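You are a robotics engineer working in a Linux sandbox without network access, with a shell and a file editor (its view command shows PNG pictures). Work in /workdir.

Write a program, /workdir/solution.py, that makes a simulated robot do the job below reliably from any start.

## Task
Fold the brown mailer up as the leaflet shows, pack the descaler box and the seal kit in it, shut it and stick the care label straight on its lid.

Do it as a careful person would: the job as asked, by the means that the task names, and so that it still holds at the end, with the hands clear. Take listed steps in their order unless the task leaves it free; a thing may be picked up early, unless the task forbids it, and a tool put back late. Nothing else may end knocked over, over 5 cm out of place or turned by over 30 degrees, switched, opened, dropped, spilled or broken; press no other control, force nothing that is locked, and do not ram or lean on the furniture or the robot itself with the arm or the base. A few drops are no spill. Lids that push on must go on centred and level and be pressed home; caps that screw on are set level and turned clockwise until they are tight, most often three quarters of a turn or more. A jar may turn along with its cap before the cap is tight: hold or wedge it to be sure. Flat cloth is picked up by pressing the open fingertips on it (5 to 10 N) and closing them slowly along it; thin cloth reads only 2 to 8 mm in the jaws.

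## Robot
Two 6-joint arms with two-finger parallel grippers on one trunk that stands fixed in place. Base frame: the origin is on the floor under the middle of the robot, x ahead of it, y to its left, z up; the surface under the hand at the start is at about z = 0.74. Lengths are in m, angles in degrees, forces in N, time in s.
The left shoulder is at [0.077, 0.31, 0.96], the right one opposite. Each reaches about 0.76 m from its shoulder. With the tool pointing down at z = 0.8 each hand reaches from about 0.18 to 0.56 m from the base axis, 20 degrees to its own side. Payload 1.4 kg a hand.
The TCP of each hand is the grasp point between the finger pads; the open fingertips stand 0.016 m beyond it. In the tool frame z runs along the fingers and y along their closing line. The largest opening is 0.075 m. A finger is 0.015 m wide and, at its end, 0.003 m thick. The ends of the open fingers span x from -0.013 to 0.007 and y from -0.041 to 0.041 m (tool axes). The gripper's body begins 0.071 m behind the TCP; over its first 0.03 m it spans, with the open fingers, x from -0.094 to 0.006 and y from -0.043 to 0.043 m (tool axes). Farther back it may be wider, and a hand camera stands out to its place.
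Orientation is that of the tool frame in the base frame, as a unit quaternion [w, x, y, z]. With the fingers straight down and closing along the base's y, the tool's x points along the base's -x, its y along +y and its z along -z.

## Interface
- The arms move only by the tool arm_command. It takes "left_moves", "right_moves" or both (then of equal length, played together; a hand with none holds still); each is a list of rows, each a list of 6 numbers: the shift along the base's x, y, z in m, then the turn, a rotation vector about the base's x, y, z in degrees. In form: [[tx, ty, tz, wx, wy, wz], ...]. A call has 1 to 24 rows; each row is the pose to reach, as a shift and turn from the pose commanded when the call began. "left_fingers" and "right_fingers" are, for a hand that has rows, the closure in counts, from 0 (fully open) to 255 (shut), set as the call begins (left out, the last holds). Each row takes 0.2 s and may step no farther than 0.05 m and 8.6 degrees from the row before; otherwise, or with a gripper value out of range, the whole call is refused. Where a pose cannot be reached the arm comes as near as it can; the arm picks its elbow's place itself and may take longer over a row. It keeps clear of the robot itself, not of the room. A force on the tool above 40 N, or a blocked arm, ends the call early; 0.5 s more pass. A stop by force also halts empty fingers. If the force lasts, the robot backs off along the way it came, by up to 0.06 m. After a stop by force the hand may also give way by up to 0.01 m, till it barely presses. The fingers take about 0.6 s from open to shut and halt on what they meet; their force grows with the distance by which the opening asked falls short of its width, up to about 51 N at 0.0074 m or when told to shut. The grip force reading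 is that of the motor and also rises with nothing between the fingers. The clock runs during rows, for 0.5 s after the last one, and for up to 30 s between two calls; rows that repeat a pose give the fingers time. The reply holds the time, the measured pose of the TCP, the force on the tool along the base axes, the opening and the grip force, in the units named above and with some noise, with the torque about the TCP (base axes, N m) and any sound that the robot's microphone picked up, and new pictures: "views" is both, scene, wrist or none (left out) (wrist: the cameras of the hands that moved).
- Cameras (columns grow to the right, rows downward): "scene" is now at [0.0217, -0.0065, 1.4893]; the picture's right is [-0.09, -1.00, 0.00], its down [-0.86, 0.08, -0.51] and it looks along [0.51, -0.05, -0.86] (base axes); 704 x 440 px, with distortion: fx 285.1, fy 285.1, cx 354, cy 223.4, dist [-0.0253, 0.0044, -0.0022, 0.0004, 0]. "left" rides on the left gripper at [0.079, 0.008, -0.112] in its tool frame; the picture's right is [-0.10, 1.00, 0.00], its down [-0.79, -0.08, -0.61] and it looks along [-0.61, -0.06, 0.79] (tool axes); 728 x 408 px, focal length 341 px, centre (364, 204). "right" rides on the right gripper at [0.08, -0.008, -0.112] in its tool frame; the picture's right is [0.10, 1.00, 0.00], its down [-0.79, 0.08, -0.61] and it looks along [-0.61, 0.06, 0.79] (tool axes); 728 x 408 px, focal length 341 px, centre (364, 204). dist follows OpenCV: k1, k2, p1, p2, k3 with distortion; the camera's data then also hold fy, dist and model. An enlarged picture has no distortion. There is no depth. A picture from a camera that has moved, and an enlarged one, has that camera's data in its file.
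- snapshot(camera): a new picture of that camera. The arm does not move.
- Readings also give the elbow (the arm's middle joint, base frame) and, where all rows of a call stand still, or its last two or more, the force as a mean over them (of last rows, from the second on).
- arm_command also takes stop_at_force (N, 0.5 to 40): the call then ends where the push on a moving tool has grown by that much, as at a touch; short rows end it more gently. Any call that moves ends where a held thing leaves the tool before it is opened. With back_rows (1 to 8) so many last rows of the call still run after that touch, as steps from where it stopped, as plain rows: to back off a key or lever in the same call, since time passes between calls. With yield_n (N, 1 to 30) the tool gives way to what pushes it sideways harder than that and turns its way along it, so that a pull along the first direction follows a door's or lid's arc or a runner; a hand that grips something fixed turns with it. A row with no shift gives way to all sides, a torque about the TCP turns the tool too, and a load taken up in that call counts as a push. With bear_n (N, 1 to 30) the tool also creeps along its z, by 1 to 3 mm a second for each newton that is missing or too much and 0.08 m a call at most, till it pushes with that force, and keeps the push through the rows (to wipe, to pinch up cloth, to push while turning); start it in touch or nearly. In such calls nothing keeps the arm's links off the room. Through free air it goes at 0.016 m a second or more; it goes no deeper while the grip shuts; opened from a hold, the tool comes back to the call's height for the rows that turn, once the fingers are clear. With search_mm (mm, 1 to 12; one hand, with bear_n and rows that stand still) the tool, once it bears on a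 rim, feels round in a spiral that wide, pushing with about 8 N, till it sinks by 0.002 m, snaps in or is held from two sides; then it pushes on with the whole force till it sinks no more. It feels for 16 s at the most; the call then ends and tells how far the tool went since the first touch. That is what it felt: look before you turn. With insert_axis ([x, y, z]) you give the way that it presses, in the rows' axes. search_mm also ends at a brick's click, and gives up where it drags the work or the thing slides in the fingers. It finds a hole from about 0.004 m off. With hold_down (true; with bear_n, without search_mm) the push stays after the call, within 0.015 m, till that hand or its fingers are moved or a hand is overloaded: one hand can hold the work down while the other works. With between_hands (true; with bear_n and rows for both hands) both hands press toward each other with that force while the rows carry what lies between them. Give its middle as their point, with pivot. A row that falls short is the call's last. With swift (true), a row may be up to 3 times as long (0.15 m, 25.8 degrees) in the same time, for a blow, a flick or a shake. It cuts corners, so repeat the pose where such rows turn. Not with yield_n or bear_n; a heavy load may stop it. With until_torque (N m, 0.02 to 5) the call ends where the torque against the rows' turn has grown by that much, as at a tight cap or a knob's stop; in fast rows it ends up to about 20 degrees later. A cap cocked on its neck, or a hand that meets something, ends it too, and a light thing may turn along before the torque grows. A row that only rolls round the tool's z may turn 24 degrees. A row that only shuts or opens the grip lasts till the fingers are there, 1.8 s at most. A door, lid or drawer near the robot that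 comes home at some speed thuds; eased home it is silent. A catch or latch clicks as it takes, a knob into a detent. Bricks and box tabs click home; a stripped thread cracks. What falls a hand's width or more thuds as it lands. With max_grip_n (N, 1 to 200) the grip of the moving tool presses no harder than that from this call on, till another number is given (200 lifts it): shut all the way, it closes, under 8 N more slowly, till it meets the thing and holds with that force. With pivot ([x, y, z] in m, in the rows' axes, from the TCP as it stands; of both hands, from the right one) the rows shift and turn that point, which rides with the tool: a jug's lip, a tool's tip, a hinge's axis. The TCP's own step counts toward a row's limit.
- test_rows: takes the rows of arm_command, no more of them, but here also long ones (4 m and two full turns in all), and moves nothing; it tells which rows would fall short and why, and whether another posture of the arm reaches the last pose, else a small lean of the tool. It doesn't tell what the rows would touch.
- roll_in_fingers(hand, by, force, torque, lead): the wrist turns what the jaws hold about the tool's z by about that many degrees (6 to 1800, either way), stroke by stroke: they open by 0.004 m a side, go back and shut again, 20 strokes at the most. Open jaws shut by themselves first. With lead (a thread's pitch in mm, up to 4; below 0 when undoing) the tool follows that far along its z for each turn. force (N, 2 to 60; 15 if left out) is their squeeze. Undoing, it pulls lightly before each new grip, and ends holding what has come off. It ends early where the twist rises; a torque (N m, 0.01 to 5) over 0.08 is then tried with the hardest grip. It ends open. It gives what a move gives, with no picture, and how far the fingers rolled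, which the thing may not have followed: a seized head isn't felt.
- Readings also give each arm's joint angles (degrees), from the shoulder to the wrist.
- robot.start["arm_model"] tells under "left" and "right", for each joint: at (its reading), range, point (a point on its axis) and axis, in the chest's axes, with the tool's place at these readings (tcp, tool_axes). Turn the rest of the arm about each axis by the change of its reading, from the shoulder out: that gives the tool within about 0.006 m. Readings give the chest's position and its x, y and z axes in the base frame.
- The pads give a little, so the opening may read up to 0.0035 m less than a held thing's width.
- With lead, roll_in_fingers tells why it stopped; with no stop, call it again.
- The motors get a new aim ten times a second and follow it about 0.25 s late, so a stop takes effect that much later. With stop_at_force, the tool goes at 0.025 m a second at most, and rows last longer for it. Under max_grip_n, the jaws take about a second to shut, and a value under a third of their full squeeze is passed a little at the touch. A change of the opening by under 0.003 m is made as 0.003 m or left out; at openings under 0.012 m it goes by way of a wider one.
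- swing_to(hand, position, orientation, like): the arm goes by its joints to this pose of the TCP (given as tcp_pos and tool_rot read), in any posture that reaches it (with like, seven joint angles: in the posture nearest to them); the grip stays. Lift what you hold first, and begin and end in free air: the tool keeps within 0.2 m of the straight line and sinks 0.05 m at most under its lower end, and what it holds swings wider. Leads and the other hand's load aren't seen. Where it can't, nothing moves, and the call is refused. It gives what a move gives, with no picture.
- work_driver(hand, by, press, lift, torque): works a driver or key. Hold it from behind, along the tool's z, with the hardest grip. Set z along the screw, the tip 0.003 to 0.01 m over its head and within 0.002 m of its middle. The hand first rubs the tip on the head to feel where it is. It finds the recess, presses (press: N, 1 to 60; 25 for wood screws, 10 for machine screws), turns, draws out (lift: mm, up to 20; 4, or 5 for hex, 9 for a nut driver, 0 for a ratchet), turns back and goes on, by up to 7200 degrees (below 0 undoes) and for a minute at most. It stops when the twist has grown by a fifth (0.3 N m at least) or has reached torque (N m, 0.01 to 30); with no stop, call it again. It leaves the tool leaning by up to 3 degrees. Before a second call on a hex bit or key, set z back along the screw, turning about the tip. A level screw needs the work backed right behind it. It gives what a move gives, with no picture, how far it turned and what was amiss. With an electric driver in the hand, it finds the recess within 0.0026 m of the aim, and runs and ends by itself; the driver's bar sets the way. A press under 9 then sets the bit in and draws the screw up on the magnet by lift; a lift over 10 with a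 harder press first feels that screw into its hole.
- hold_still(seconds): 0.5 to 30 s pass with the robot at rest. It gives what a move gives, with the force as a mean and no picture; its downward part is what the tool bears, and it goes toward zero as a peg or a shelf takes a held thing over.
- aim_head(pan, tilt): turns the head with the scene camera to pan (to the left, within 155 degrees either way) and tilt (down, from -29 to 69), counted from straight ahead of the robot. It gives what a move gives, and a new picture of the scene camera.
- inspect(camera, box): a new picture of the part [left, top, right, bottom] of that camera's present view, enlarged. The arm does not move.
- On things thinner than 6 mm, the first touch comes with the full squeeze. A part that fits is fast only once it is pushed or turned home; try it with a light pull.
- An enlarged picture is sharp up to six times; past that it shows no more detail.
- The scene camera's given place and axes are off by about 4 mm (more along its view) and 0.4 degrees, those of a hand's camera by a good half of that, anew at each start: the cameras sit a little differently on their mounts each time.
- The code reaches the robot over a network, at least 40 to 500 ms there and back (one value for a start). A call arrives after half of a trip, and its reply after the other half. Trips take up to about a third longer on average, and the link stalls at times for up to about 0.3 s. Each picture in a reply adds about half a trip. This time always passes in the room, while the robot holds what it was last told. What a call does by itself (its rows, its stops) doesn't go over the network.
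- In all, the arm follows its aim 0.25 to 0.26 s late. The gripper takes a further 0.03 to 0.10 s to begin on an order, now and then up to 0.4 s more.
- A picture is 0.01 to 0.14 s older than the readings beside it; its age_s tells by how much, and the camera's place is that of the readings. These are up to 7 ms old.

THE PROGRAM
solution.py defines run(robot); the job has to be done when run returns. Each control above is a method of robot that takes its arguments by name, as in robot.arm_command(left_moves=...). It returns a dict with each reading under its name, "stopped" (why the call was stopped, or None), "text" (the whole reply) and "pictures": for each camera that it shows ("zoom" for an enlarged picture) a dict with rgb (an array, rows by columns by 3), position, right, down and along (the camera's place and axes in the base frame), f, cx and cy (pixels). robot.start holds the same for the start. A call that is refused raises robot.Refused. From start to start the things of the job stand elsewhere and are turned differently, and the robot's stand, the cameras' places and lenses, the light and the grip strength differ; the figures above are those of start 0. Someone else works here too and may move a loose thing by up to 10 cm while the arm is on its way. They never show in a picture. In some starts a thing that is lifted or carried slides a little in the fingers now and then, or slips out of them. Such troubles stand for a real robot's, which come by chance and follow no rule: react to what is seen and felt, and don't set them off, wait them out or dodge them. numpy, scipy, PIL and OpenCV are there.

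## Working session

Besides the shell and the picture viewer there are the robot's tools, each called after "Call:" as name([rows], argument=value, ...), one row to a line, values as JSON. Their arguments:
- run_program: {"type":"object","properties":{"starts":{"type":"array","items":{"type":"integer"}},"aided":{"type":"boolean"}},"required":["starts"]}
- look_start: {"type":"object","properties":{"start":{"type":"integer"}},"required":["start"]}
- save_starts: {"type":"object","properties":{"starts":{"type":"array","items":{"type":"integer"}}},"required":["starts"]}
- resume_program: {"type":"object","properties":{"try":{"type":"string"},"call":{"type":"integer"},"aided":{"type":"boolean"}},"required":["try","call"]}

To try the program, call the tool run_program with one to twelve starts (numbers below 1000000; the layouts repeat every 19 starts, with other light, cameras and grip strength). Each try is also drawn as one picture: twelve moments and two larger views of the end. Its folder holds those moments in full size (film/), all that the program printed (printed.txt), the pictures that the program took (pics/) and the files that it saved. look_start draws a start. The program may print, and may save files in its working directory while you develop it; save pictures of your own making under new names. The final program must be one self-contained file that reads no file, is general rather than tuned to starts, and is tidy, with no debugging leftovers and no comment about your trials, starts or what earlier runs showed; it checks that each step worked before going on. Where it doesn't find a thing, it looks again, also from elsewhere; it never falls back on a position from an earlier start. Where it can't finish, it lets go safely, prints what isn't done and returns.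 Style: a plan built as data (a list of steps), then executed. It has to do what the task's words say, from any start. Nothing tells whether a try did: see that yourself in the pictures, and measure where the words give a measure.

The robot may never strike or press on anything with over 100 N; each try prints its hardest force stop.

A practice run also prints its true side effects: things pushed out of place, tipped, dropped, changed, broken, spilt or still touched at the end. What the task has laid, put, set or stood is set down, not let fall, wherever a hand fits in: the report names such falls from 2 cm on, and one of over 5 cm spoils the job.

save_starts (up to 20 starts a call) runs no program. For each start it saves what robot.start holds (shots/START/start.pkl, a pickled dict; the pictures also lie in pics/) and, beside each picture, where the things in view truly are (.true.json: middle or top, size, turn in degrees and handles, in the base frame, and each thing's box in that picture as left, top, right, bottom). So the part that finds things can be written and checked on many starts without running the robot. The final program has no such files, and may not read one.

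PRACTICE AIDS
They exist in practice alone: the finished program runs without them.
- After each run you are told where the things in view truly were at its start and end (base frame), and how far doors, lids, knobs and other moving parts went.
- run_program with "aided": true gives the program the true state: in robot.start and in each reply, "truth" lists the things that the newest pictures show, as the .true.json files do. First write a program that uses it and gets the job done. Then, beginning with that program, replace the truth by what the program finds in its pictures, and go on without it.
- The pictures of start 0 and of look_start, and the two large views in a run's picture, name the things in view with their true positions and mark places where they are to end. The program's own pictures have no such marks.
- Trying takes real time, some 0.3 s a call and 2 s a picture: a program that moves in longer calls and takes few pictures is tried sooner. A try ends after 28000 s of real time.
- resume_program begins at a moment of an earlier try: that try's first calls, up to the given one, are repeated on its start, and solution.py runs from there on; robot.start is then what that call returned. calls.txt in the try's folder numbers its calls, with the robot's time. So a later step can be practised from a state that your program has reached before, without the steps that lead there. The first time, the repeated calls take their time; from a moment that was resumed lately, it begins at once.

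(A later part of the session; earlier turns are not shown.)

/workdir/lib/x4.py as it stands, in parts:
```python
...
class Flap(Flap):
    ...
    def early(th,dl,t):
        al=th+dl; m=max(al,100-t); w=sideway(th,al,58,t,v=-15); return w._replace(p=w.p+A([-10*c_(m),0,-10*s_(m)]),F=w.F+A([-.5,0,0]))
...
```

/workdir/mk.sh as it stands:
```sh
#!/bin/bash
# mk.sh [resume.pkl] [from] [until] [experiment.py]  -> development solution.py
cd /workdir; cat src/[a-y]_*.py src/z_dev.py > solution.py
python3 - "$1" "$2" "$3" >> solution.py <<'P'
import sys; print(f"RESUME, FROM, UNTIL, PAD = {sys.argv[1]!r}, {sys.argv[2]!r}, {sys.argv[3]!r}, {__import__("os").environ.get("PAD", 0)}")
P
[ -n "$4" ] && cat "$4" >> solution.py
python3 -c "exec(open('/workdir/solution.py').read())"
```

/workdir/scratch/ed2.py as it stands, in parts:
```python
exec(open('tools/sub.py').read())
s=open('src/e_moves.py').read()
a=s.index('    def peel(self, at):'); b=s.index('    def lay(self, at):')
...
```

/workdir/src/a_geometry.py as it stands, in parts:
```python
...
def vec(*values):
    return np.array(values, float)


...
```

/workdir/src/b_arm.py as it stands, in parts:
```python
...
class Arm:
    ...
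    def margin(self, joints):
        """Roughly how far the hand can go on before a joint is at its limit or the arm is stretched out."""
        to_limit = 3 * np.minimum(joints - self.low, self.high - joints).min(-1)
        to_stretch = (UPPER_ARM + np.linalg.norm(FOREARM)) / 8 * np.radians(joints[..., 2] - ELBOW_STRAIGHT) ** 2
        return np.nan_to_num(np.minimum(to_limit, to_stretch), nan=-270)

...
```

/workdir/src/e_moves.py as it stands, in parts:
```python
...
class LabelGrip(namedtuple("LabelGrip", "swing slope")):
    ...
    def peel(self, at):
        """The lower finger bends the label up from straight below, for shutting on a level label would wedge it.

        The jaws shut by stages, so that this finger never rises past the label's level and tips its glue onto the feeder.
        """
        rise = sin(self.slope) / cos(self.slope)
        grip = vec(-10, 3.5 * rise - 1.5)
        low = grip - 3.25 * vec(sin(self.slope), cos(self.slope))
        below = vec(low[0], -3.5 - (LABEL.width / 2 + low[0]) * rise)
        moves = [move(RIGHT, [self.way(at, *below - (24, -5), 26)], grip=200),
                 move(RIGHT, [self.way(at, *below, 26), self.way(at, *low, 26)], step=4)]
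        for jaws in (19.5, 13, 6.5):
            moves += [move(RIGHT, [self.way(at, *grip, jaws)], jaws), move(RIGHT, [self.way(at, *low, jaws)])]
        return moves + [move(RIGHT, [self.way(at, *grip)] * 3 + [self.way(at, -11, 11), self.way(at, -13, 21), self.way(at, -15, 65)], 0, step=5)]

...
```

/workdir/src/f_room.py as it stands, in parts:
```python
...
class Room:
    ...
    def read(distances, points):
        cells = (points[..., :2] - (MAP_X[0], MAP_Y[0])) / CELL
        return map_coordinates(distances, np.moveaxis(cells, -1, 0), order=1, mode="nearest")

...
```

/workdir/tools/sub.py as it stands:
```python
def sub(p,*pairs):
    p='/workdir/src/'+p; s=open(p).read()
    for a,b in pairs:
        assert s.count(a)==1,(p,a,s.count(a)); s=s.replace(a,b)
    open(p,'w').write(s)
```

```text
truly, at the start (base frame, m): brown mailer middle [0.326, -0.061, 0.741], turned -56.0 degrees; descaler box middle [0.409, 0.203, 0.757], turned -75.0 degrees; brown mailer inside top [0.329, -0.058, 0.742], turned -56.0 degrees; seal kit middle [0.489, 0.228, 0.757], turned -70.0 degrees; care label middle [0.295, -0.404, 0.815], turned -91.0 degrees; brown mailer left back ear middle [0.331, 0.062, 0.741], turned to 0.0 degrees (shut 90.0, open 0.0); brown mailer right front ear middle [0.32, -0.183, 0.741], turned to -0.0 degrees (shut 90.0, open 0.0); brown mailer front wall middle [0.264, -0.102, 0.741], turned to 0.0 degrees (shut 90.0, open 0.0); brown mailer left lid wing middle [0.397, 0.101, 0.741], turned to 0.0 degrees (shut 90.0, open 0.0); brown mailer left outer wall middle [0.264, 0.03, 0.741], turned to -0.0 degrees (shut 90.0, open 0.0); brown mailer left wall top middle [0.247, 0.056, 0.741], turned to -0.0 degrees (shut 90.0, open 0.0); brown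 mailer right outer wall middle [0.387, -0.152, 0.741], turned to -0.0 degrees (shut 90.0, open 0.0); brown mailer left inner wall middle [0.229, 0.082, 0.741], turned to -0.0 degrees (shut 90.0, open 0.0); brown mailer right wall top middle [0.405, -0.178, 0.741], turned to -0.0 degrees (shut 90.0, open 0.0); brown mailer back wall middle [0.388, -0.019, 0.741], turned to -0.0 degrees (shut 90.0, open 0.0); brown mailer lid middle [0.449, 0.023, 0.741], turned to -0.0 degrees (shut 90.0, open 0.0)
truly, at the end (base frame, m): brown mailer middle [0.326, -0.061, 0.741], turned -56.0 degrees; descaler box middle [0.409, 0.203, 0.757], turned -75.0 degrees; brown mailer inside top [0.329, -0.059, 0.742], turned -56.0 degrees; seal kit middle [0.489, 0.228, 0.757], turned -70.0 degrees; care label middle [0.29, -0.407, 0.883], turned -91.0 degrees; label feeder middle [0.355, -0.405, 0.777], turned -91.0 degrees; trim ring middle [0.481, 0.44, 0.758], turned -90.0 degrees; brown mailer right front ear middle [0.32, -0.183, 0.741], turned to 0.0 degrees (shut 90.0, open 0.0); trim ring middle [0.481, 0.37, 0.758], turned -90.0 degrees; brown mailer right inner wall middle [0.422, -0.203, 0.741], turned to -0.0 degrees (shut 90.0, open 0.0); brown mailer right wall top middle [0.405, -0.178, 0.741], turned to 0.1 degrees (shut 90.0, open 0.0); panel dial middle [0.529, 0.44, 0.756], turned -90.0 degrees; panel dial rack middle [0.521, 0.405, 0.749], turned -90.0 degrees; brown mailer right outer wall middle [0.388, -0.152, 0.741], turned to 0.0 degrees (shut 90.0, open 0.0); panel dial middle [0.529, 0.37, 0.756], turned -90.0 degrees; brown mailer front wall middle [0.264, -0.103, 0.741], turned to 0.0 degrees (shut 90.0, open 0.0)
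truly, parts that move: brown mailer left back ear turns from 90 (shut) to 0 (open) degrees: 0 at the start, 0 to 0.1 on the way, 0.1 at the end; brown mailer right front ear turns from 90 (shut) to 0 (open) degrees: -0 at the start, -0 to -0 on the way, 0 at the end; brown mailer front wall turns from 90 (shut) to 0 (open) degrees: 0 at the start, 0 to 0 on the way, 0 at the end; brown mailer left lid wing turns from 90 (shut) to 0 (open) degrees: 0 at the start, 0 to 0.1 on the way, 0.1 at the end; brown mailer left outer wall turns from 90 (shut) to 0 (open) degrees: -0 at the start, -0 to -0 on the way, 0 at the end; brown mailer left wall top turns from 90 (shut) to 0 (open) degrees: -0 at the start, -0 to -0 on the way, -0 at the end; brown mailer right outer wall turns from 90 (shut) to 0 (open) degrees: -0 at the start, -0 to -0 on the way, 0 at the end; brown mailer left inner wall turns from 90 (shut) to 0 (open) degrees: -0 at the start, -0 to -0 on the way, -0 at the end
56.4] e[-5.7  1.5 -0.4] s0.97 
  label [ 2.3 -0.8  0. ] 0.4 77 1.0
 h-0.1 h-0.0 h0.0 h-0.9 h-0.8 h-0.8 h-0.5 # 75 p3 seal [-146.  300.   17.] y-14 t0 desc [-169.  219.   17.] y-19 t0 care [ 273. -212.   79.] y-35 t0 w 0.0 5.9
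 h0.1 # 77 p2 seal [-146.  300.   17.] y-14 t0 desc [-169.  219.   17.] y-19 t0 care [ 273. -212.   80.] y-35 t2 w 0.0 0.3
 h0.6 # 79 p1 seal [-146.  300.   17.] y-14 t0 desc [-169.  219.   17.] y-19 t0 care [ 273. -218.  143.] y-35 t8 w 0.0 0.3
MOVED

============================================================================================================================================================================================================================================================================================================================================================================================================================================================================================================================================================================================================================================================================================================================================================================================================================================================================================================================================================================================================================================================================================================================================================================================================================================================================================================================================================================================================================================================================================================================================================================================================================================================================================================================================================================================================================================================================================================================================================================
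 DONE calls 79 real 160 sim 177.3 clicks 0 retries [] (28, 40) e0 -0:4 -0:5 0:4 -1:5 -1:4 -1:5 -0:4 0:5t2 1:68t8 v-5 y0

start 410: the program ran to its end; ended at 185 s after 85 calls; force stops 0; side effects: cs label is still touched; picture: runs/121_start410/film.png
truly, at the start (base frame, m): brown mailer middle [0.279, 0.106, 0.741], turned -106.0 degrees; descaler box middle [0.337, 0.342, 0.758], turned -89.0 degrees; brown mailer inside top [0.283, 0.105, 0.742], turned -106.0 degrees; seal kit middle [0.421, 0.347, 0.758], turned -84.0 degrees; care label middle [0.308, -0.315, 0.815], turned -71.0 degrees; brown mailer right outer wall middle [0.249, 0.001, 0.741], turned to -0.0 degrees (shut 90.0, open 0.0); brown mailer right wall top middle [0.241, -0.03, 0.741], turned to -0.0 degrees (shut 90.0, open 0.0); brown mailer right back ear middle [0.323, -0.008, 0.741], turned to -0.0 degrees (shut 90.0, open 0.0); brown mailer right inner wall middle [0.232, -0.059, 0.741], turned to -0.0 degrees (shut 90.0, open 0.0); brown mailer right front ear middle [0.182, 0.032, 0.741], turned to 0.0 degrees (shut 90.0, open 0.0); brown mailer left inner wall middle [0.326, 0.272, 0.741], turned to -0.0 degrees (shut 90.0, open 0.0); brown mailer right lid wing middle [0.397, -0.025, 0.741], turned to -0.0 degrees (shut 90.0, open 0.0); brown mailer back wall middle [0.352, 0.086, 0.741], turned to -0.0 degrees (shut 90.0, open 0.0); brown mailer left wall top middle [0.318, 0.242, 0.741], turned to -0.1 degrees (shut 90.0, open 0.0); brown mailer left outer wall middle [0.309, 0.212, 0.741], turned to 0.0 degrees (shut 90.0, open 0.0); care set board middle [0.379, 0.344, 0.745], turned -87.0 degrees
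truly, at the end (base frame, m): brown mailer middle [0.279, 0.106, 0.741], turned -106.0 degrees; descaler box middle [0.337, 0.342, 0.758], turned -89.0 degrees; brown mailer inside top [0.283, 0.105, 0.742], turned -106.0 degrees; seal kit middle [0.421, 0.347, 0.758], turned -84.0 degrees; care label middle [0.304, -0.315, 0.881], turned -71.0 degrees; label feeder middle [0.365, -0.296, 0.777], turned -71.0 degrees; care set board middle [0.379, 0.344, 0.745], turned -87.0 degrees; trim ring middle [0.481, 0.52, 0.758], turned -90.0 degrees; brown mailer left inner wall middle [0.326, 0.272, 0.741], turned to -0.0 degrees (shut 90.0, open 0.0); trim ring middle [0.481, 0.59, 0.758], turned -90.0 degrees; brown mailer right inner wall middle [0.232, -0.059, 0.741], turned to -0.0 degrees (shut 90.0, open 0.0); brown mailer left wall top middle [0.318, 0.242, 0.741], turned to -0.1 degrees (shut 90.0, open 0.0); brown mailer left front ear middle [0.236, 0.221, 0.741], turned to -0.0 degrees (shut 90.0, open 0.0); panel dial middle [0.529, 0.52, 0.756], turned -90.0 degrees; panel dial rack middle [0.521, 0.555, 0.749], turned -90.0 degrees; brown mailer left outer wall middle [0.309, 0.212, 0.741], turned to 0.0 degrees (shut 90.0, open 0.0)
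truly, parts that move: brown mailer right outer wall turns from 90 (shut) to 0 (open) degrees: -0 at the start, -0 to -0 on the way, 0 at the end; brown mailer right wall top turns from 90 (shut) to 0 (open) degrees: -0 at the start, -0 to -0 on the way, -0 at the end; brown mailer right back ear turns from 90 (shut) to 0 (open) degrees: -0 at the start, -0 to 0.1 on the way, 0.1 at the end; brown mailer right inner wall turns from 90 (shut) to 0 (open) degrees: -0 at the start, -0 to -0 on the way, -0 at the end; brown mailer right front ear turns from 90 (shut) to 0 (open) degrees: 0 at the start, 0 to 0 on the way, 0 at the end; brown mailer left inner wall turns from 90 (shut) to 0 (open) degrees: -0 at the start, -0 to -0 on the way, -0 at the end; brown mailer right lid wing turns from 90 (shut) to 0 (open) degrees: -0 at the start, -0 to 0.1 on the way, 0.1 at the end; brown mailer back wall turns from 90 (shut) to 0 (open) degrees: -0 at the start, -0.1 to -0 on the way, -0.1 at the end
6.1] e[ 2.7 -3.1 -0.1] s0.91 
  label [ 2.7 -3.1  0. ] 0.2 80 0.82
 h1.2 h0.7 h0.8 h-0.2 h-0.5 h-1.1 h-2.5 # 81 p3 seal [-273.   66.   18.] y22 t1 desc [-245.  -13.   18.] y17 t1 care [392. 140.  77.] y34 t12 w 0.0 6.0
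 h-2.0 # 83 p2 seal [-273.   66.   18.] y22 t1 desc [-245.  -13.   18.] y17 t1 care [392. 139.  77.] y35 t13 w 0.0 0.2
 h0.3 # 85 p1 seal [-273.   66.   18.] y22 t1 desc [-245.  -13.   18.] y17 t1 care [395. 137. 141.] y35 t11 w 0.0 0.2
MOVED

============================================================================================================================================================================================================================================================================================================================================================================================================================================================================================================================================================================================================================================================================================================================================================================================================================================================================================================================================================================================================================================================================================================================================================================================================================================================================================================================================================================================================================================================================================================================================================================================================================================================================================================================================================================================================================================================================================================================================================================
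 DONE calls 85 real 158 sim 184.8 clicks 0 retries [] (28, 40) e1.5 1:4 1:6t2 1:3t8 -0:5 -1:0t16 -1:5t16 -2:2t12 -2:2t13 0:66t11 v-4 y0

start 429: the program ran to its end; ended at 186 s after 85 calls; force stops 0; side effects: cs label is still touched; picture: runs/121_start429/film.png
truly, at the start (base frame, m): brown mailer middle [0.279, 0.106, 0.741], turned -106.0 degrees; descaler box middle [0.337, 0.342, 0.758], turned -89.0 degrees; brown mailer inside top [0.283, 0.105, 0.742], turned -106.0 degrees; seal kit middle [0.421, 0.347, 0.758], turned -84.0 degrees; care label middle [0.308, -0.315, 0.815], turned -71.0 degrees; brown mailer right outer wall middle [0.249, 0.001, 0.741], turned to -0.0 degrees (shut 90.0, open 0.0); brown mailer right wall top middle [0.241, -0.03, 0.741], turned to -0.0 degrees (shut 90.0, open 0.0); brown mailer right back ear middle [0.323, -0.008, 0.741], turned to -0.0 degrees (shut 90.0, open 0.0); brown mailer right inner wall middle [0.232, -0.059, 0.741], turned to -0.0 degrees (shut 90.0, open 0.0); brown mailer right front ear middle [0.182, 0.032, 0.741], turned to 0.0 degrees (shut 90.0, open 0.0); brown mailer back wall middle [0.352, 0.086, 0.741], turned to -0.0 degrees (shut 90.0, open 0.0); brown mailer right lid wing middle [0.397, -0.025, 0.741], turned to -0.0 degrees (shut 90.0, open 0.0); brown mailer left inner wall middle [0.326, 0.272, 0.741], turned to -0.0 degrees (shut 90.0, open 0.0); brown mailer left wall top middle [0.318, 0.242, 0.741], turned to -0.1 degrees (shut 90.0, open 0.0); brown mailer front wall middle [0.207, 0.127, 0.741], turned to 0.0 degrees (shut 90.0, open 0.0); care set board middle [0.379, 0.344, 0.745], turned -87.0 degrees
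truly, at the end (base frame, m): brown mailer middle [0.279, 0.106, 0.741], turned -106.0 degrees; descaler box middle [0.337, 0.342, 0.758], turned -89.0 degrees; brown mailer inside top [0.283, 0.105, 0.742], turned -106.0 degrees; seal kit middle [0.421, 0.347, 0.758], turned -84.0 degrees; care label middle [0.301, -0.318, 0.876], turned -72.0 degrees; label feeder middle [0.365, -0.296, 0.777], turned -71.0 degrees; care set board middle [0.379, 0.344, 0.745], turned -87.0 degrees; trim ring middle [0.481, 0.52, 0.758], turned -90.0 degrees; brown mailer left inner wall middle [0.326, 0.272, 0.741], turned to -0.0 degrees (shut 90.0, open 0.0); trim ring middle [0.481, 0.59, 0.758], turned -90.0 degrees; brown mailer left wall top middle [0.318, 0.242, 0.741], turned to -0.1 degrees (shut 90.0, open 0.0); brown mailer right inner wall middle [0.232, -0.059, 0.741], turned to -0.0 degrees (shut 90.0, open 0.0); panel dial middle [0.529, 0.52, 0.756], turned -90.0 degrees; brown mailer left front ear middle [0.236, 0.221, 0.741], turned to -0.0 degrees (shut 90.0, open 0.0); panel dial rack middle [0.521, 0.555, 0.749], turned -90.0 degrees; brown mailer left outer wall middle [0.309, 0.212, 0.741], turned to 0.0 degrees (shut 90.0, open 0.0)
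truly, parts that move: brown mailer right outer wall turns from 90 (shut) to 0 (open) degrees: -0 at the start, -0 to -0 on the way, 0 at the end; brown mailer right wall top turns from 90 (shut) to 0 (open) degrees: -0 at the start, -0 to -0 on the way, -0 at the end; brown mailer right back ear turns from 90 (shut) to 0 (open) degrees: -0 at the start, -0 to 0.1 on the way, 0.1 at the end; brown mailer right inner wall turns from 90 (shut) to 0 (open) degrees: -0 at the start, -0 to -0 on the way, -0 at the end; brown mailer right front ear turns from 90 (shut) to 0 (open) degrees: 0 at the start, 0 to 0 on the way, 0 at the end; brown mailer back wall turns from 90 (shut) to 0 (open) degrees: -0 at the start, -0.1 to -0 on the way, -0.1 at the end; brown mailer right lid wing turns from 90 (shut) to 0 (open) degrees: -0 at the start, -0 to 0.1 on the way, 0.1 at the end; brown mailer left inner wall turns from 90 (shut) to 0 (open) degrees: -0 at the start, -0 to -0 on the way, -0 at the end
 e[-1.9 -4.3  0.3] s0.70 
  label [ 3.8 -3.4  0. ] 0.5 81 0.96
 h-0.1 h-0.3 h-0.3 h-1.1 h-1.4 h-1.5 h-0.7 # 81 p3 seal [-275.   72.   18.] y22 t1 desc [-247.   -7.   18.] y17 t1 care [392. 139.  77.] y34 t10 w 0.0 6.0
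 h0.6 # 83 p2 seal [-275.   72.   18.] y22 t1 desc [-247.   -7.   18.] y17 t1 care [391. 141.  81.] y34 t6 w 0.0 0.4
 h0.9 # 85 p1 seal [-275.   72.   18.] y22 t1 desc [-247.   -7.   18.] y17 t1 care [398. 137. 136.] y34 t39 w 0.0 0.2
MOVED

============================================================================================================================================================================================================================================================================================================================================================================================================================================================================================================================================================================================================================================================================================================================================================================================================================================================================================================================================================================================================================================================================================================================================================================================================================================================================================================================================================================================================================================================================================================================================================================================================================================================================================================================================================================================================================================================================================================================================================================
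 DONE calls 85 real 170 sim 185.5 clicks 0 retries [] (28, 40) e1.5 -0:4 -0:6t3 -0:2t9 -1:5t1 -1:1t14 -1:5t1 -1:2t10 1:6t6 1:60t39 v-8 y-1

start 455: the program ran to its end; ended at 196 s after 83 calls; force stops 0; side effects: cs label is still touched; picture: runs/121_start455/film.png
truly, at the start (base frame, m): brown mailer middle [0.341, -0.009, 0.741], turned -100.0 degrees; descaler box middle [0.336, 0.233, 0.759], turned 49.0 degrees; brown mailer inside top [0.345, -0.009, 0.742], turned -100.0 degrees; seal kit middle [0.27, 0.285, 0.758], turned 54.0 degrees; care label middle [0.313, -0.463, 0.815], turned -55.0 degrees; brown mailer right outer wall middle [0.321, -0.117, 0.741], turned to -0.0 degrees (shut 90.0, open 0.0); brown mailer left front ear middle [0.287, 0.101, 0.741], turned to 0.0 degrees (shut 90.0, open 0.0); brown mailer right wall top middle [0.316, -0.148, 0.741], turned to 0.0 degrees (shut 90.0, open 0.0); brown mailer left wall top middle [0.366, 0.13, 0.741], turned to -0.1 degrees (shut 90.0, open 0.0); brown mailer left outer wall middle [0.361, 0.1, 0.741], turned to -0.0 degrees (shut 90.0, open 0.0); brown mailer right front ear middle [0.251, -0.092, 0.741], turned to -0.0 degrees (shut 90.0, open 0.0); brown mailer left inner wall middle [0.372, 0.16, 0.741], turned to -0.0 degrees (shut 90.0, open 0.0); brown mailer right inner wall middle [0.31, -0.178, 0.741], turned to 0.0 degrees (shut 90.0, open 0.0); brown mailer right back ear middle [0.395, -0.118, 0.741], turned to -0.0 degrees (shut 90.0, open 0.0); brown mailer front wall middle [0.268, 0.005, 0.741], turned to 0.1 degrees (shut 90.0, open 0.0); care set board middle [0.303, 0.259, 0.745], turned 52.0 degrees
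truly, at the end (base frame, m): brown mailer middle [0.341, -0.009, 0.741], turned -100.0 degrees; descaler box middle [0.336, 0.233, 0.759], turned 49.0 degrees; brown mailer inside top [0.345, -0.009, 0.742], turned -100.0 degrees; seal kit middle [0.27, 0.285, 0.758], turned 54.0 degrees; care label middle [0.307, -0.467, 0.874], turned -55.0 degrees; label feeder middle [0.362, -0.428, 0.777], turned -55.0 degrees; trim ring middle [0.481, 0.44, 0.758], turned -90.0 degrees; trim ring middle [0.481, 0.37, 0.758], turned -90.0 degrees; care set board middle [0.303, 0.259, 0.745], turned 52.0 degrees; panel dial middle [0.529, 0.44, 0.756], turned -90.0 degrees; panel dial rack middle [0.521, 0.405, 0.749], turned -90.0 degrees; panel dial middle [0.529, 0.37, 0.756], turned -90.0 degrees; brown mailer right inner wall middle [0.311, -0.178, 0.741], turned to -0.0 degrees (shut 90.0, open 0.0); display bezel middle [0.569, 0.405, 0.753], turned -90.0 degrees; brown mailer right wall top middle [0.316, -0.148, 0.741], turned to -0.0 degrees (shut 90.0, open 0.0); brown mailer left inner wall middle [0.372, 0.161, 0.741], turned to -0.0 degrees (shut 90.0, open 0.0)
truly, parts that move: brown mailer right outer wall turns from 90 (shut) to 0 (open) degrees: -0 at the start, -0 to -0 on the way, 0 at the end; brown mailer left front ear turns from 90 (shut) to 0 (open) degrees: 0 at the start, 0 to 0 on the way, 0 at the end; brown mailer right wall top turns from 90 (shut) to 0 (open) degrees: 0 at the start, 0 to 0 on the way, -0 at the end; brown mailer left wall top turns from 90 (shut) to 0 (open) degrees: -0.1 at the start, -0.1 to -0 on the way, -0 at the end; brown mailer left outer wall turns from 90 (shut) to 0 (open) degrees: -0 at the start, -0 to -0 on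 the way, -0 at the end; brown mailer right front ear turns from 90 (shut) to 0 (open) degrees: -0 at the start, -0 to -0 on the way, 0 at the end; brown mailer left inner wall turns from 90 (shut) to 0 (open) degrees: -0 at the start, -0 to -0 on the way, -0 at the end; brown mailer right inner wall turns from 90 (shut) to 0 (open) degrees: 0 at the start, 0 to 0 on the way, -0 at the end
4.8  -10.2 -100. ] e[-6.2 -1.2  0. ] s0.97 
  label [ 2.1 -4.8  0. ] 0.4 80 1.0
 h-1.3 h0.6 h0.8 h-0.2 h-0.4 h-0.3 h0.2 # 79 p3 seal [-280. -115.   18.] y154 t1 desc [-240.  -41.   19.] y149 t1 care [449.  57.  79.] y45 t0 w 0.0 6.0
 h0.4 # 81 p2 seal [-280. -115.   18.] y154 t1 desc [-240.  -41.   19.] y149 t1 care [449.  57.  80.] y45 t1 w 0.0 0.3
 h-0.8 # 83 p1 seal [-280. -115.   18.] y154 t1 desc [-240.  -41.   19.] y149 t1 care [455.  52. 134.] y45 t30 w 0.0 0.3
MOVED

=======================================================================================================================================================================================================================================================================================================================================================================================================================================================================================================================================================================================================================================================================================================================================================================================================================================================================================================================================================================================================================================================================================================================================================================================================================================================================================================================================================================================================================================================================================================================================================================================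=====================================================================================================================================================================================================================================================================================================================================================================================
 DONE calls 83 real 157 sim 195.4 clicks 0 retries [] (0, 40) e0 -1:3 1:5 1:5 -0:6 -0:4 -0:5 0:4 0:5t1 -1:59t30 v-7 y0

start 474: the program ran to its end; ended at 208 s after 84 calls; force stops 0; side effects: cs label is still touched; picture: runs/121_start474/film.png
truly, at the start (base frame, m): brown mailer middle [0.341, -0.009, 0.741], turned -100.0 degrees; descaler box middle [0.336, 0.233, 0.759], turned 49.0 degrees; brown mailer inside top [0.345, -0.009, 0.742], turned -100.0 degrees; seal kit middle [0.27, 0.285, 0.758], turned 54.0 degrees; care label middle [0.313, -0.463, 0.815], turned -55.0 degrees; brown mailer right wall top middle [0.316, -0.148, 0.741], turned to 0.0 degrees (shut 90.0, open 0.0); brown mailer right outer wall middle [0.321, -0.117, 0.741], turned to -0.0 degrees (shut 90.0, open 0.0); brown mailer right inner wall middle [0.31, -0.178, 0.741], turned to 0.0 degrees (shut 90.0, open 0.0); brown mailer right front ear middle [0.251, -0.092, 0.741], turned to -0.0 degrees (shut 90.0, open 0.0); brown mailer right back ear middle [0.395, -0.118, 0.741], turned to -0.0 degrees (shut 90.0, open 0.0); brown mailer front wall middle [0.268, 0.005, 0.741], turned to 0.1 degrees (shut 90.0, open 0.0); brown mailer back wall middle [0.415, -0.022, 0.741], turned to -0.1 degrees (shut 90.0, open 0.0); brown mailer right lid wing middle [0.471, -0.128, 0.741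], turned to -0.0 degrees (shut 90.0, open 0.0); brown mailer left front ear middle [0.287, 0.101, 0.741], turned to 0.0 degrees (shut 90.0, open 0.0); brown mailer left wall top middle [0.366, 0.13, 0.741], turned to -0.1 degrees (shut 90.0, open 0.0); brown mailer left inner wall middle [0.372, 0.16, 0.741], turned to -0.0 degrees (shut 90.0, open 0.0)
truly, at the end (base frame, m): brown mailer middle [0.341, -0.009, 0.741], turned -100.0 degrees; descaler box middle [0.336, 0.233, 0.759], turned 49.0 degrees; brown mailer inside top [0.345, -0.009, 0.742], turned -100.0 degrees; seal kit middle [0.27, 0.285, 0.758], turned 54.0 degrees; care label middle [0.308, -0.468, 0.875], turned -55.0 degrees; label feeder middle [0.362, -0.428, 0.777], turned -55.0 degrees; trim ring middle [0.481, 0.44, 0.758], turned -90.0 degrees; care set board middle [0.303, 0.259, 0.745], turned 52.0 degrees; trim ring middle [0.481, 0.37, 0.758], turned -90.0 degrees; panel dial middle [0.529, 0.44, 0.756], turned -90.0 degrees; panel dial rack middle [0.521, 0.405, 0.749], turned -90.0 degrees; panel dial middle [0.529, 0.37, 0.756], turned -90.0 degrees; brown mailer right inner wall middle [0.31, -0.178, 0.741], turned to -0.0 degrees (shut 90.0, open 0.0); display bezel middle [0.569, 0.405, 0.753], turned -90.0 degrees; brown mailer right wall top middle [0.316, -0.148, 0.741], turned to -0.0 degrees (shut 90.0, open 0.0); brown mailer left inner wall middle [0.372, 0.16, 0.741], turned to -0.0 degrees (shut 90.0, open 0.0)
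truly, parts that move: brown mailer right wall top turns from 90 (shut) to 0 (open) degrees: 0 at the start, 0 to 0 on the way, -0 at the end; brown mailer right outer wall turns from 90 (shut) to 0 (open) degrees: -0 at the start, -0 to -0 on the way, 0 at the end; brown mailer right inner wall turns from 90 (shut) to 0 (open) degrees: 0 at the start, 0 to 0 on the way, -0 at the end; brown mailer right front ear turns from 90 (shut) to 0 (open) degrees: -0 at the start, -0 to -0 on the way, -0 at the end; brown mailer right back ear turns from 90 (shut) to 0 (open) degrees: -0 at the start, -0 to -0 on the way, 0 at the end; brown mailer front wall turns from 90 (shut) to 0 (open) degrees: 0.1 at the start, 0.1 to 0.1 on the way, 0.1 at the end; brown mailer back wall turns from 90 (shut) to 0 (open) degrees: -0.1 at the start, -0.1 to -0 on the way, -0.1 at the end; brown mailer right lid wing turns from 90 (shut) to 0 (open) degrees: -0 at the start, -0 to -0 on the way, 0 at the end
337.7   -7.5 -100.4] e[-3.3  1.5 -0.4] s0.95 
  label [ 1.7 -3.4  0. ] 0.6 80 0.99
 h-0.3 h0.7 h0.7 h0.8 h0.8 h0.1 h0.7 # 80 p3 seal [-276. -119.   18.] y154 t1 desc [-236.  -45.   19.] y149 t1 care [452.  58.  79.] y45 t0 w 0.0 6.0
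 h1.1 # 82 p2 seal [-276. -119.   18.] y154 t1 desc [-236.  -45.   19.] y149 t1 care [452.  58.  80.] y45 t1 w 0.0 0.2
 h-0.1 # 84 p1 seal [-276. -119.   18.] y154 t1 desc [-236.  -45.   19.] y149 t1 care [458.  54. 135.] y45 t29 w 0.0 0.2
MOVED

============================================================================================================================================================================================================================================================================================================================================================================================================================================================================================================================================================================================================================================================================================================================================================================================================================================================================================================================================================================================================================================================================================================================================================================================================================================================================================================================================================================================================================================================================================================================================================================================================================================================================================================================================================================================================================================================================================================================================================================
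 DONE calls 84 real 171 sim 207.9 clicks 0 retries [] (0, 40) e-1.5 -0:3 1:5 1:5 1:5 1:4 0:5 1:4 1:5t1 -0:60t29 v-7 y0
```

```bash
cd /workdir && python3 - <<'E'
exec(open('tools/sub.py').read())
sub('e_moves.py',('grip = vec(-10, 3.5 * rise - 1.5)','grip = vec(-10, (3 - abs(self.swing) / 35) * rise - 1.4)'))
E
PAD=1900 ./mk.sh
```

```text
(no output)
```

Call:
run_program(starts=[412,413,414,415,416,417,437,515,448,419,427,422], aided=true)

```text
start 412: the program ran to its end; ended at 1390 s after 554 calls; force stops 0; side effects: none; picture: runs/122_start412/film.png
truly, at the start (base frame, m): brown mailer middle [0.328, -0.147, 0.741], turned -115.0 degrees; descaler box middle [0.488, 0.153, 0.757], turned 42.0 degrees; brown mailer inside top [0.331, -0.149, 0.742], turned -115.0 degrees; seal kit middle [0.429, 0.213, 0.757], turned 47.0 degrees; care label middle [0.475, -0.423, 0.815], turned -80.0 degrees; brown mailer left front ear middle [0.303, -0.027, 0.741], turned to -0.0 degrees (shut 90.0, open 0.0); brown mailer left wall top middle [0.388, -0.019, 0.741], turned to -0.0 degrees (shut 90.0, open 0.0); brown mailer left inner wall middle [0.401, 0.008, 0.741], turned to -0.0 degrees (shut 90.0, open 0.0); brown mailer left outer wall middle [0.375, -0.048, 0.741], turned to -0.0 degrees (shut 90.0, open 0.0); brown mailer right outer wall middle [0.281, -0.247, 0.741], turned to -0.0 degrees (shut 90.0, open 0.0); brown mailer right back ear middle [0.352, -0.267, 0.741], turned to 0.0 degrees (shut 90.0, open 0.0); brown mailer front wall middle [0.26, -0.115, 0.741], turned to 0.0 degrees (shut 90.0, open 0.0); brown mailer right wall top middle [0.267, -0.275, 0.741], turned to -0.0 degrees (shut 90.0, open 0.0); brown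 mailer back wall middle [0.396, -0.179, 0.741], turned to -0.0 degrees (shut 90.0, open 0.0); brown mailer right front ear middle [0.22, -0.205, 0.741], turned to -0.0 degrees (shut 90.0, open 0.0); brown mailer right inner wall middle [0.254, -0.303, 0.741], turned to -0.0 degrees (shut 90.0, open 0.0)
truly, at the end (base frame, m): brown mailer middle [0.387, -0.083, 0.741], turned -80.0 degrees; seal kit middle [0.386, -0.057, 0.751], turned 9.0 degrees; care label middle [0.395, -0.105, 0.799], turned -81.0 degrees; label feeder middle [0.534, -0.413, 0.777], turned -80.0 degrees; trim ring middle [0.531, 0.39, 0.758], turned -90.0 degrees; trim ring middle [0.531, 0.32, 0.758], turned -90.0 degrees; brown mailer right wall top middle [0.4, -0.161, 0.799], turned to 91.6 degrees (shut 90.0, open 0.0); brown mailer right front ear middle [0.374, -0.165, 0.768], turned to 89.9 degrees (shut 90.0, open 0.0); panel dial middle [0.579, 0.39, 0.756], turned -90.0 degrees; panel dial rack middle [0.571, 0.355, 0.749], turned -90.0 degrees; brown mailer right outer wall middle [0.401, -0.163, 0.77], turned to 89.6 degrees (shut 90.0, open 0.0); brown mailer right inner wall middle [0.4, -0.158, 0.771], turned to 87.7 degrees (shut 90.0, open 0.0); brown mailer right lid wing middle [0.399, -0.152, 0.776], turned to 97.6 degrees (shut 90.0, open 0.0); panel dial middle [0.579, 0.32, 0.756], turned -90.0 degrees; care set board middle [0.458, 0.183, 0.744], turned 45.0 degrees; display bezel middle [0.619, 0.355, 0.753], turned -90.0 degrees
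truly, parts that move: brown mailer left front ear turns from 90 (shut) to 0 (open) degrees: -0 at the start, -37.1 to 172 on the way, 89.9 at the end; brown mailer left wall top turns from 90 (shut) to 0 (open) degrees: -0 at the start, -0 to 97.1 on the way, 94.8 at the end; brown mailer left inner wall turns from 90 (shut) to 0 (open) degrees: -0 at the start, -0 to 106.7 on the way, 84.4 at the end; brown mailer left outer wall turns from 90 (shut) to 0 (open) degrees: -0 at the start, -0.6 to 90.5 on the way, 89.6 at the end; brown mailer right outer wall turns from 90 (shut) to 0 (open) degrees: -0 at the start, -0.1 to 90.5 on the way, 89.6 at the end; brown mailer right back ear turns from 90 (shut) to 0 (open) degrees: 0 at the start, -31.1 to 169.5 on the way, 90 at the end; brown mailer front wall turns from 90 (shut) to 0 (open) degrees: 0 at the start, 0 to 155.6 on the way, 89.3 at the end; brown mailer right wall top turns from 90 (shut) to 0 (open) degrees: -0 at the start, -0 to 102.9 on the way, 91.6 at the end
3.5  1.5 -0.1] s0.96 
  label [1.6 3.9 0. ] -2.1 60 0.73
  #551 [389.9 -80.1 -80. ] e[ 2.9  2.9 -0. ] s0.97 
  label [3.7 4.1 0. ] -2.1 60 0.71

[35] take the hands awayMOVED
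  #506 brown mailer [10.  7.  0.] near 97 in stick the label on the lid
  #506 descaler box [15.  7.  0.] near 63 in stick the label on the lid
  #506 seal kit [7. 7. 0.] near 70 in stick the label on the lid

============================================================================================================================================================================================================================================================================================================================================================================================================================================================================================================================================================================================================================================================================================================================================================================================================================================================================================================================================================================================================================================================================================================================================================================================================================================================================================================================================================================================================================================================================================================================================================================================================================================================================================================================================================================================================================================================================================================================================================================
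 DONE calls 554 real 1300 sim 1390.0 clicks 2 retries ['194 pry up the front wall'] box [387. -83. -80.] seal [-26.   4.  11.] y89 t0 desc [33.  3. 11.] y90 t0 care [23.  4. 59.] y-1 t3 lwt=95 liw=84 rlw=98 llw=97

start 413: the program ran to its end; ended at 1301 s after 514 calls; force stops 0; side effects: none; picture: runs/122_start413/film.png
truly, at the start (base frame, m): brown mailer middle [0.319, -0.082, 0.741], turned -91.0 degrees; descaler box middle [0.352, 0.183, 0.757], turned -109.0 degrees; brown mailer inside top [0.323, -0.082, 0.742], turned -91.0 degrees; seal kit middle [0.433, 0.159, 0.757], turned -104.0 degrees; care label middle [0.389, -0.513, 0.815], turned -55.0 degrees; brown mailer right wall top middle [0.316, -0.223, 0.741], turned to -0.0 degrees (shut 90.0, open 0.0); brown mailer right inner wall middle [0.316, -0.253, 0.741], turned to -0.0 degrees (shut 90.0, open 0.0); brown mailer right outer wall middle [0.317, -0.192, 0.741], turned to -0.0 degrees (shut 90.0, open 0.0); brown mailer right back ear middle [0.39, -0.181, 0.741], turned to 0.0 degrees (shut 90.0, open 0.0); brown mailer right front ear middle [0.244, -0.178, 0.741], turned to -0.0 degrees (shut 90.0, open 0.0); brown mailer left front ear middle [0.248, 0.018, 0.741], turned to -0.0 degrees (shut 90.0, open 0.0); brown mailer left wall top middle [0.322, 0.06, 0.741], turned to -0.0 degrees (shut 90.0, open 0.0); brown mailer left inner wall middle [0.323, 0.09, 0.741], turned to -0.0 degrees (shut 90.0, open 0.0); brown mailer left outer wall middle [0.321, 0.028, 0.741], turned to -0.0 degrees (shut 90.0, open 0.0); brown mailer right lid wing middle [0.467, -0.178, 0.741], turned to 0.0 degrees (shut 90.0, open 0.0); brown mailer back wall middle [0.394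, -0.083, 0.741], turned to -0.0 degrees (shut 90.0, open 0.0)
truly, at the end (base frame, m): brown mailer middle [0.41, -0.062, 0.741], turned -79.0 degrees; seal kit middle [0.405, -0.035, 0.751], turned 12.0 degrees; care label middle [0.419, -0.08, 0.799], turned -79.0 degrees; label feeder middle [0.438, -0.478, 0.777], turned -55.0 degrees; trim ring middle [0.481, 0.39, 0.758], turned -90.0 degrees; trim ring middle [0.481, 0.32, 0.758], turned -90.0 degrees; panel dial middle [0.529, 0.39, 0.756], turned -90.0 degrees; panel dial rack middle [0.521, 0.355, 0.749], turned -90.0 degrees; panel dial middle [0.529, 0.32, 0.756], turned -90.0 degrees; display bezel middle [0.569, 0.355, 0.753], turned -90.0 degrees; care set board middle [0.392, 0.171, 0.744], turned -107.0 degrees; brown mailer right front ear middle [0.399, -0.144, 0.768], turned to 89.6 degrees (shut 90.0, open 0.0); brown mailer right wall top middle [0.425, -0.139, 0.799], turned to 91.2 degrees (shut 90.0, open 0.0); brown mailer right outer wall middle [0.425, -0.141, 0.77], turned to 89.6 degrees (shut 90.0, open 0.0); fascia middle [0.641, 0.45, 0.76], turned -90.0 degrees; brown mailer right inner wall middle [0.424, -0.136, 0.771], turned to 88.1 degrees (shut 90.0, open 0.0)
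truly, parts that move: brown mailer right wall top turns from 90 (shut) to 0 (open) degrees: -0 at the start, -0 to 102.7 on the way, 91.2 at the end; brown mailer right inner wall turns from 90 (shut) to 0 (open) degrees: -0 at the start, -0 to 103.5 on the way, 88.1 at the end; brown mailer right outer wall turns from 90 (shut) to 0 (open) degrees: -0 at the start, -0.1 to 90.5 on the way, 89.6 at the end; brown mailer right back ear turns from 90 (shut) to 0 (open) degrees: 0 at the start, -31 to 169.8 on the way, 90 at the end; brown mailer right front ear turns from 90 (shut) to 0 (open) degrees: -0 at the start, -50 to 168.5 on the way, 89.6 at the end; brown mailer left front ear turns from 90 (shut) to 0 (open) degrees: -0 at the start, -50 to 170.7 on the way, 90 at the end; brown mailer left wall top turns from 90 (shut) to 0 (open) degrees: -0 at the start, -0 to 102.5 on the way, 95.3 at the end; brown mailer left inner wall turns from 90 (shut) to 0 (open) degrees: -0 at the start, -0 to 108 on the way, 84 at the end
ck flap
  #461 brown mailer [11. -3.  0.] near 98 in stick the label on the lid
  #461 descaler box [17. -3.  0.] near 63 in stick the label on the lid
  #479 care label [-4. -3. 60.] near 40 in stick the label on the lid

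============================================================================================================================================================================================================================================================================================================================================================================================================================================================================================================================================================================================================================================================================================================================================================================================================================================================================================================================================================================================================================================================================================================================================================================================================================================================================================================================================================================================================================================================================================================================================================================================================================================================================================================================================================================================================================================================================================================================================================================
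 TROUBLE in [33] stick the label on the lid: arm_command was refused: the controller broke the call off; the robot may have moved calls 514 real 6923 sim 1300.9 clicks 2 retries ['497 stick the label on the lid', '505 stick the label on the lid'] box [410. -62. -79.] seal [-27.   0.  11.] y91 t0 desc [34. -3. 11.] y90 t0 care [19.  5. 59.] y0 t3 llw=97 lwt=95 liw=84 rlw=98

start 414: the program ran to its end; ended at 1553 s after 507 calls; force stops 1, the hardest at 40 N; side effects: cs box left side is still touched; picture: runs/122_start414/film.png
truly, at the start (base frame, m): brown mailer middle [0.385, -0.165, 0.741], turned -69.0 degrees; descaler box middle [0.429, 0.181, 0.757], turned -11.0 degrees; brown mailer inside top [0.389, -0.163, 0.742], turned -69.0 degrees; seal kit middle [0.441, 0.264, 0.757], turned -6.0 degrees; care label middle [0.463, -0.465, 0.815], turned -91.0 degrees; brown mailer left inner wall middle [0.324, -0.004, 0.741], turned to -0.0 degrees (shut 90.0, open 0.0); brown mailer left wall top middle [0.335, -0.033, 0.741], turned to -0.0 degrees (shut 90.0, open 0.0); brown mailer right front ear middle [0.351, -0.283, 0.741], turned to -0.0 degrees (shut 90.0, open 0.0); brown mailer left outer wall middle [0.346, -0.062, 0.741], turned to -0.0 degrees (shut 90.0, open 0.0); brown mailer front wall middle [0.315, -0.191, 0.741], turned to 0.0 degrees (shut 90.0, open 0.0); brown mailer left front ear middle [0.282, -0.099, 0.741], turned to -0.0 degrees (shut 90.0, open 0.0); brown mailer right outer wall middle [0.424, -0.268, 0.741], turned to -0.0 degrees (shut 90.0, open 0.0); brown mailer right wall top middle [0.435, -0.297, 0.741], turned to -0.0 degrees (shut 90.0, open 0.0); brown mailer left back ear middle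 [0.419, -0.047, 0.741], turned to 0.0 degrees (shut 90.0, open 0.0); brown mailer right inner wall middle [0.446, -0.326, 0.741], turned to -0.0 degrees (shut 90.0, open 0.0); brown mailer right back ear middle [0.488, -0.231, 0.741], turned to 0.0 degrees (shut 90.0, open 0.0)
truly, at the end (base frame, m): brown mailer middle [0.401, -0.105, 0.741], turned -97.0 degrees; descaler box middle [0.429, 0.181, 0.757], turned -11.0 degrees; brown mailer inside top [0.405, -0.105, 0.742], turned -97.0 degrees; seal kit middle [0.441, 0.264, 0.757], turned -6.0 degrees; care label middle [0.463, -0.465, 0.815], turned -91.0 degrees; brown mailer left wall top middle [0.418, 0.036, 0.741], turned to 2.8 degrees (shut 90.0, open 0.0); brown mailer left outer wall middle [0.414, 0.005, 0.741], turned to -0.1 degrees (shut 90.0, open 0.0); brown mailer left inner wall middle [0.422, 0.065, 0.749], turned to 13.0 degrees (shut 90.0, open 0.0); brown mailer left back ear middle [0.485, -0.016, 0.746], turned to 0.2 degrees (shut 90.0, open 0.0); brown mailer left front ear middle [0.342, 0.002, 0.749], turned to -0.0 degrees (shut 90.0, open 0.0); brown mailer right inner wall middle [0.38, -0.274, 0.748], turned to 9.9 degrees (shut 90.0, open 0.0); brown mailer right wall top middle [0.384, -0.245, 0.741], turned to 3.6 degrees (shut 90.0, open 0.0); brown mailer left lid wing middle [0.559, -0.029, 0.759], turned to 0.1 degrees (shut 90.0, open 0.0); brown mailer back wall middle [0.475, -0.114, 0.746], turned to 10.2 degrees (shut 90.0, open 0.0); brown mailer right outer wall middle [0.388, -0.214, 0.741], turned to 0.1 degrees (shut 90.0, open 0.0); brown mailer front wall middle [0.328, -0.096, 0.75], turned to 17.9 degrees (shut 90.0, open 0.0)
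truly, parts that move: brown mailer left inner wall turns from 90 (shut) to 0 (open) degrees: -0 at the start, -0 to 35.4 on the way, 13 at the end; brown mailer left wall top turns from 90 (shut) to 0 (open) degrees: -0 at the start, -0 to 14.9 on the way, 2.8 at the end; brown mailer right front ear turns from 90 (shut) to 0 (open) degrees: -0 at the start, -0 to -0 on the way, -0 at the end; brown mailer left outer wall turns from 90 (shut) to 0 (open) degrees: -0 at the start, -0.2 to 0.5 on the way, -0.1 at the end; brown mailer front wall turns from 90 (shut) to 0 (open) degrees: 0 at the start, 0 to 44.5 on the way, 17.9 at the end; brown mailer left front ear turns from 90 (shut) to 0 (open) degrees: -0 at the start, -0 to -0 on the way, -0 at the end; brown mailer right outer wall turns from 90 (shut) to 0 (open) degrees: -0 at the start, -0 to 0.8 on the way, 0.1 at the end; brown mailer right wall top turns from 90 (shut) to 0 (open) degrees: -0 at the start, -0 to 17.4 on the way, 3.6 at the end
 the back wall
  #468 brown mailer [1. 0. 8.] near 168 in fold up the back wall
  #477 brown mailer [1. 0. 8.] near 130 in fold up the back wall
  #485 brown mailer [-1.  0. -8.] near 124 in fold up the back wall

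============================================================================================================================================================================================================================================================================================================================================================================================================================================================================================================================================================================================================================================================================================================================================================================================================================================================================================================================================================================================================================================================================================================================================================================================================================================================================================================================================================================================================================================================================================================================================================================================================================================================================================================================================================================================================================================================================================================================================================================
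 TROUBLE in [12] fold up the back wall: the back wall does not stay where it was folded calls 507 real 1306 sim 1552.5 clicks 0 retries ['186 pry up the front wall', '397 fold up the back wall', '463 fold up the back wall'] box [ 401. -105.  -97.] seal [-371.   -5.   17.] y91 t0 desc [-287.   -7.   17.] y86 t0 care [350. 105.  75.] y6 t0 rwt=4 riw=10 lwt=3 liw=13 fw=18 bw=10 rlw=10

start 415: the program ran to its end; ended at 1203 s after 475 calls; force stops 0; side effects: none; picture: runs/122_start415/film.png
truly, at the start (base frame, m): brown mailer middle [0.381, -0.135, 0.741], turned -85.0 degrees; descaler box middle [0.416, 0.214, 0.757], turned -5.0 degrees; brown mailer inside top [0.385, -0.135, 0.742], turned -85.0 degrees; seal kit middle [0.419, 0.298, 0.757], turned 0.0 degrees; care label middle [0.503, -0.453, 0.815], turned -81.0 degrees; brown mailer left inner wall middle [0.365, 0.036, 0.741], turned to -0.0 degrees (shut 90.0, open 0.0); brown mailer right front ear middle [0.317, -0.239, 0.741], turned to -0.0 degrees (shut 90.0, open 0.0); brown mailer left wall top middle [0.368, 0.006, 0.741], turned to -0.0 degrees (shut 90.0, open 0.0); brown mailer right outer wall middle [0.391, -0.244, 0.741], turned to -0.0 degrees (shut 90.0, open 0.0); brown mailer front wall middle [0.306, -0.142, 0.741], turned to 0.0 degrees (shut 90.0, open 0.0); brown mailer right wall top middle [0.393, -0.276, 0.741], turned to -0.0 degrees (shut 90.0, open 0.0); brown mailer left outer wall middle [0.371, -0.025, 0.741], turned to -0.0 degrees (shut 90.0, open 0.0); brown mailer left front ear middle [0.299, -0.044, 0.741], turned to -0.0 degrees (shut 90.0, open 0.0); brown mailer right inner wall middle [0.396, -0.306, 0.741], turned to -0.0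 degrees (shut 90.0, open 0.0); brown mailer right back ear middle [0.462, -0.226, 0.741], turned to 0.0 degrees (shut 90.0, open 0.0); brown mailer back wall middle [0.455, -0.128, 0.741], turned to -0.0 degrees (shut 90.0, open 0.0)
truly, at the end (base frame, m): brown mailer middle [0.408, -0.051, 0.741], turned -76.0 degrees; seal kit middle [0.402, -0.024, 0.751], turned 13.0 degrees; care label middle [0.418, -0.072, 0.799], turned -77.0 degrees; care set board middle [0.418, 0.256, 0.744], turned -2.0 degrees; label feeder middle [0.563, -0.444, 0.777], turned -81.0 degrees; trim ring middle [0.581, 0.44, 0.758], turned -90.0 degrees; trim ring middle [0.581, 0.37, 0.758], turned -90.0 degrees; panel dial middle [0.629, 0.44, 0.756], turned -90.0 degrees; panel dial rack middle [0.621, 0.405, 0.749], turned -90.0 degrees; brown mailer right front ear middle [0.402, -0.133, 0.768], turned to 89.9 degrees (shut 90.0, open 0.0); brown mailer right wall top middle [0.428, -0.127, 0.799], turned to 94.8 degrees (shut 90.0, open 0.0); panel dial middle [0.629, 0.37, 0.756], turned -90.0 degrees; brown mailer right outer wall middle [0.428, -0.129, 0.77], turned to 89.6 degrees (shut 90.0, open 0.0); brown mailer right inner wall middle [0.427, -0.124, 0.77], turned to 84.5 degrees (shut 90.0, open 0.0); brown mailer right lid wing middle [0.426, -0.118, 0.776], turned to 97.8 degrees (shut 90.0, open 0.0); display bezel middle [0.669, 0.405, 0.753], turned -90.0 degrees
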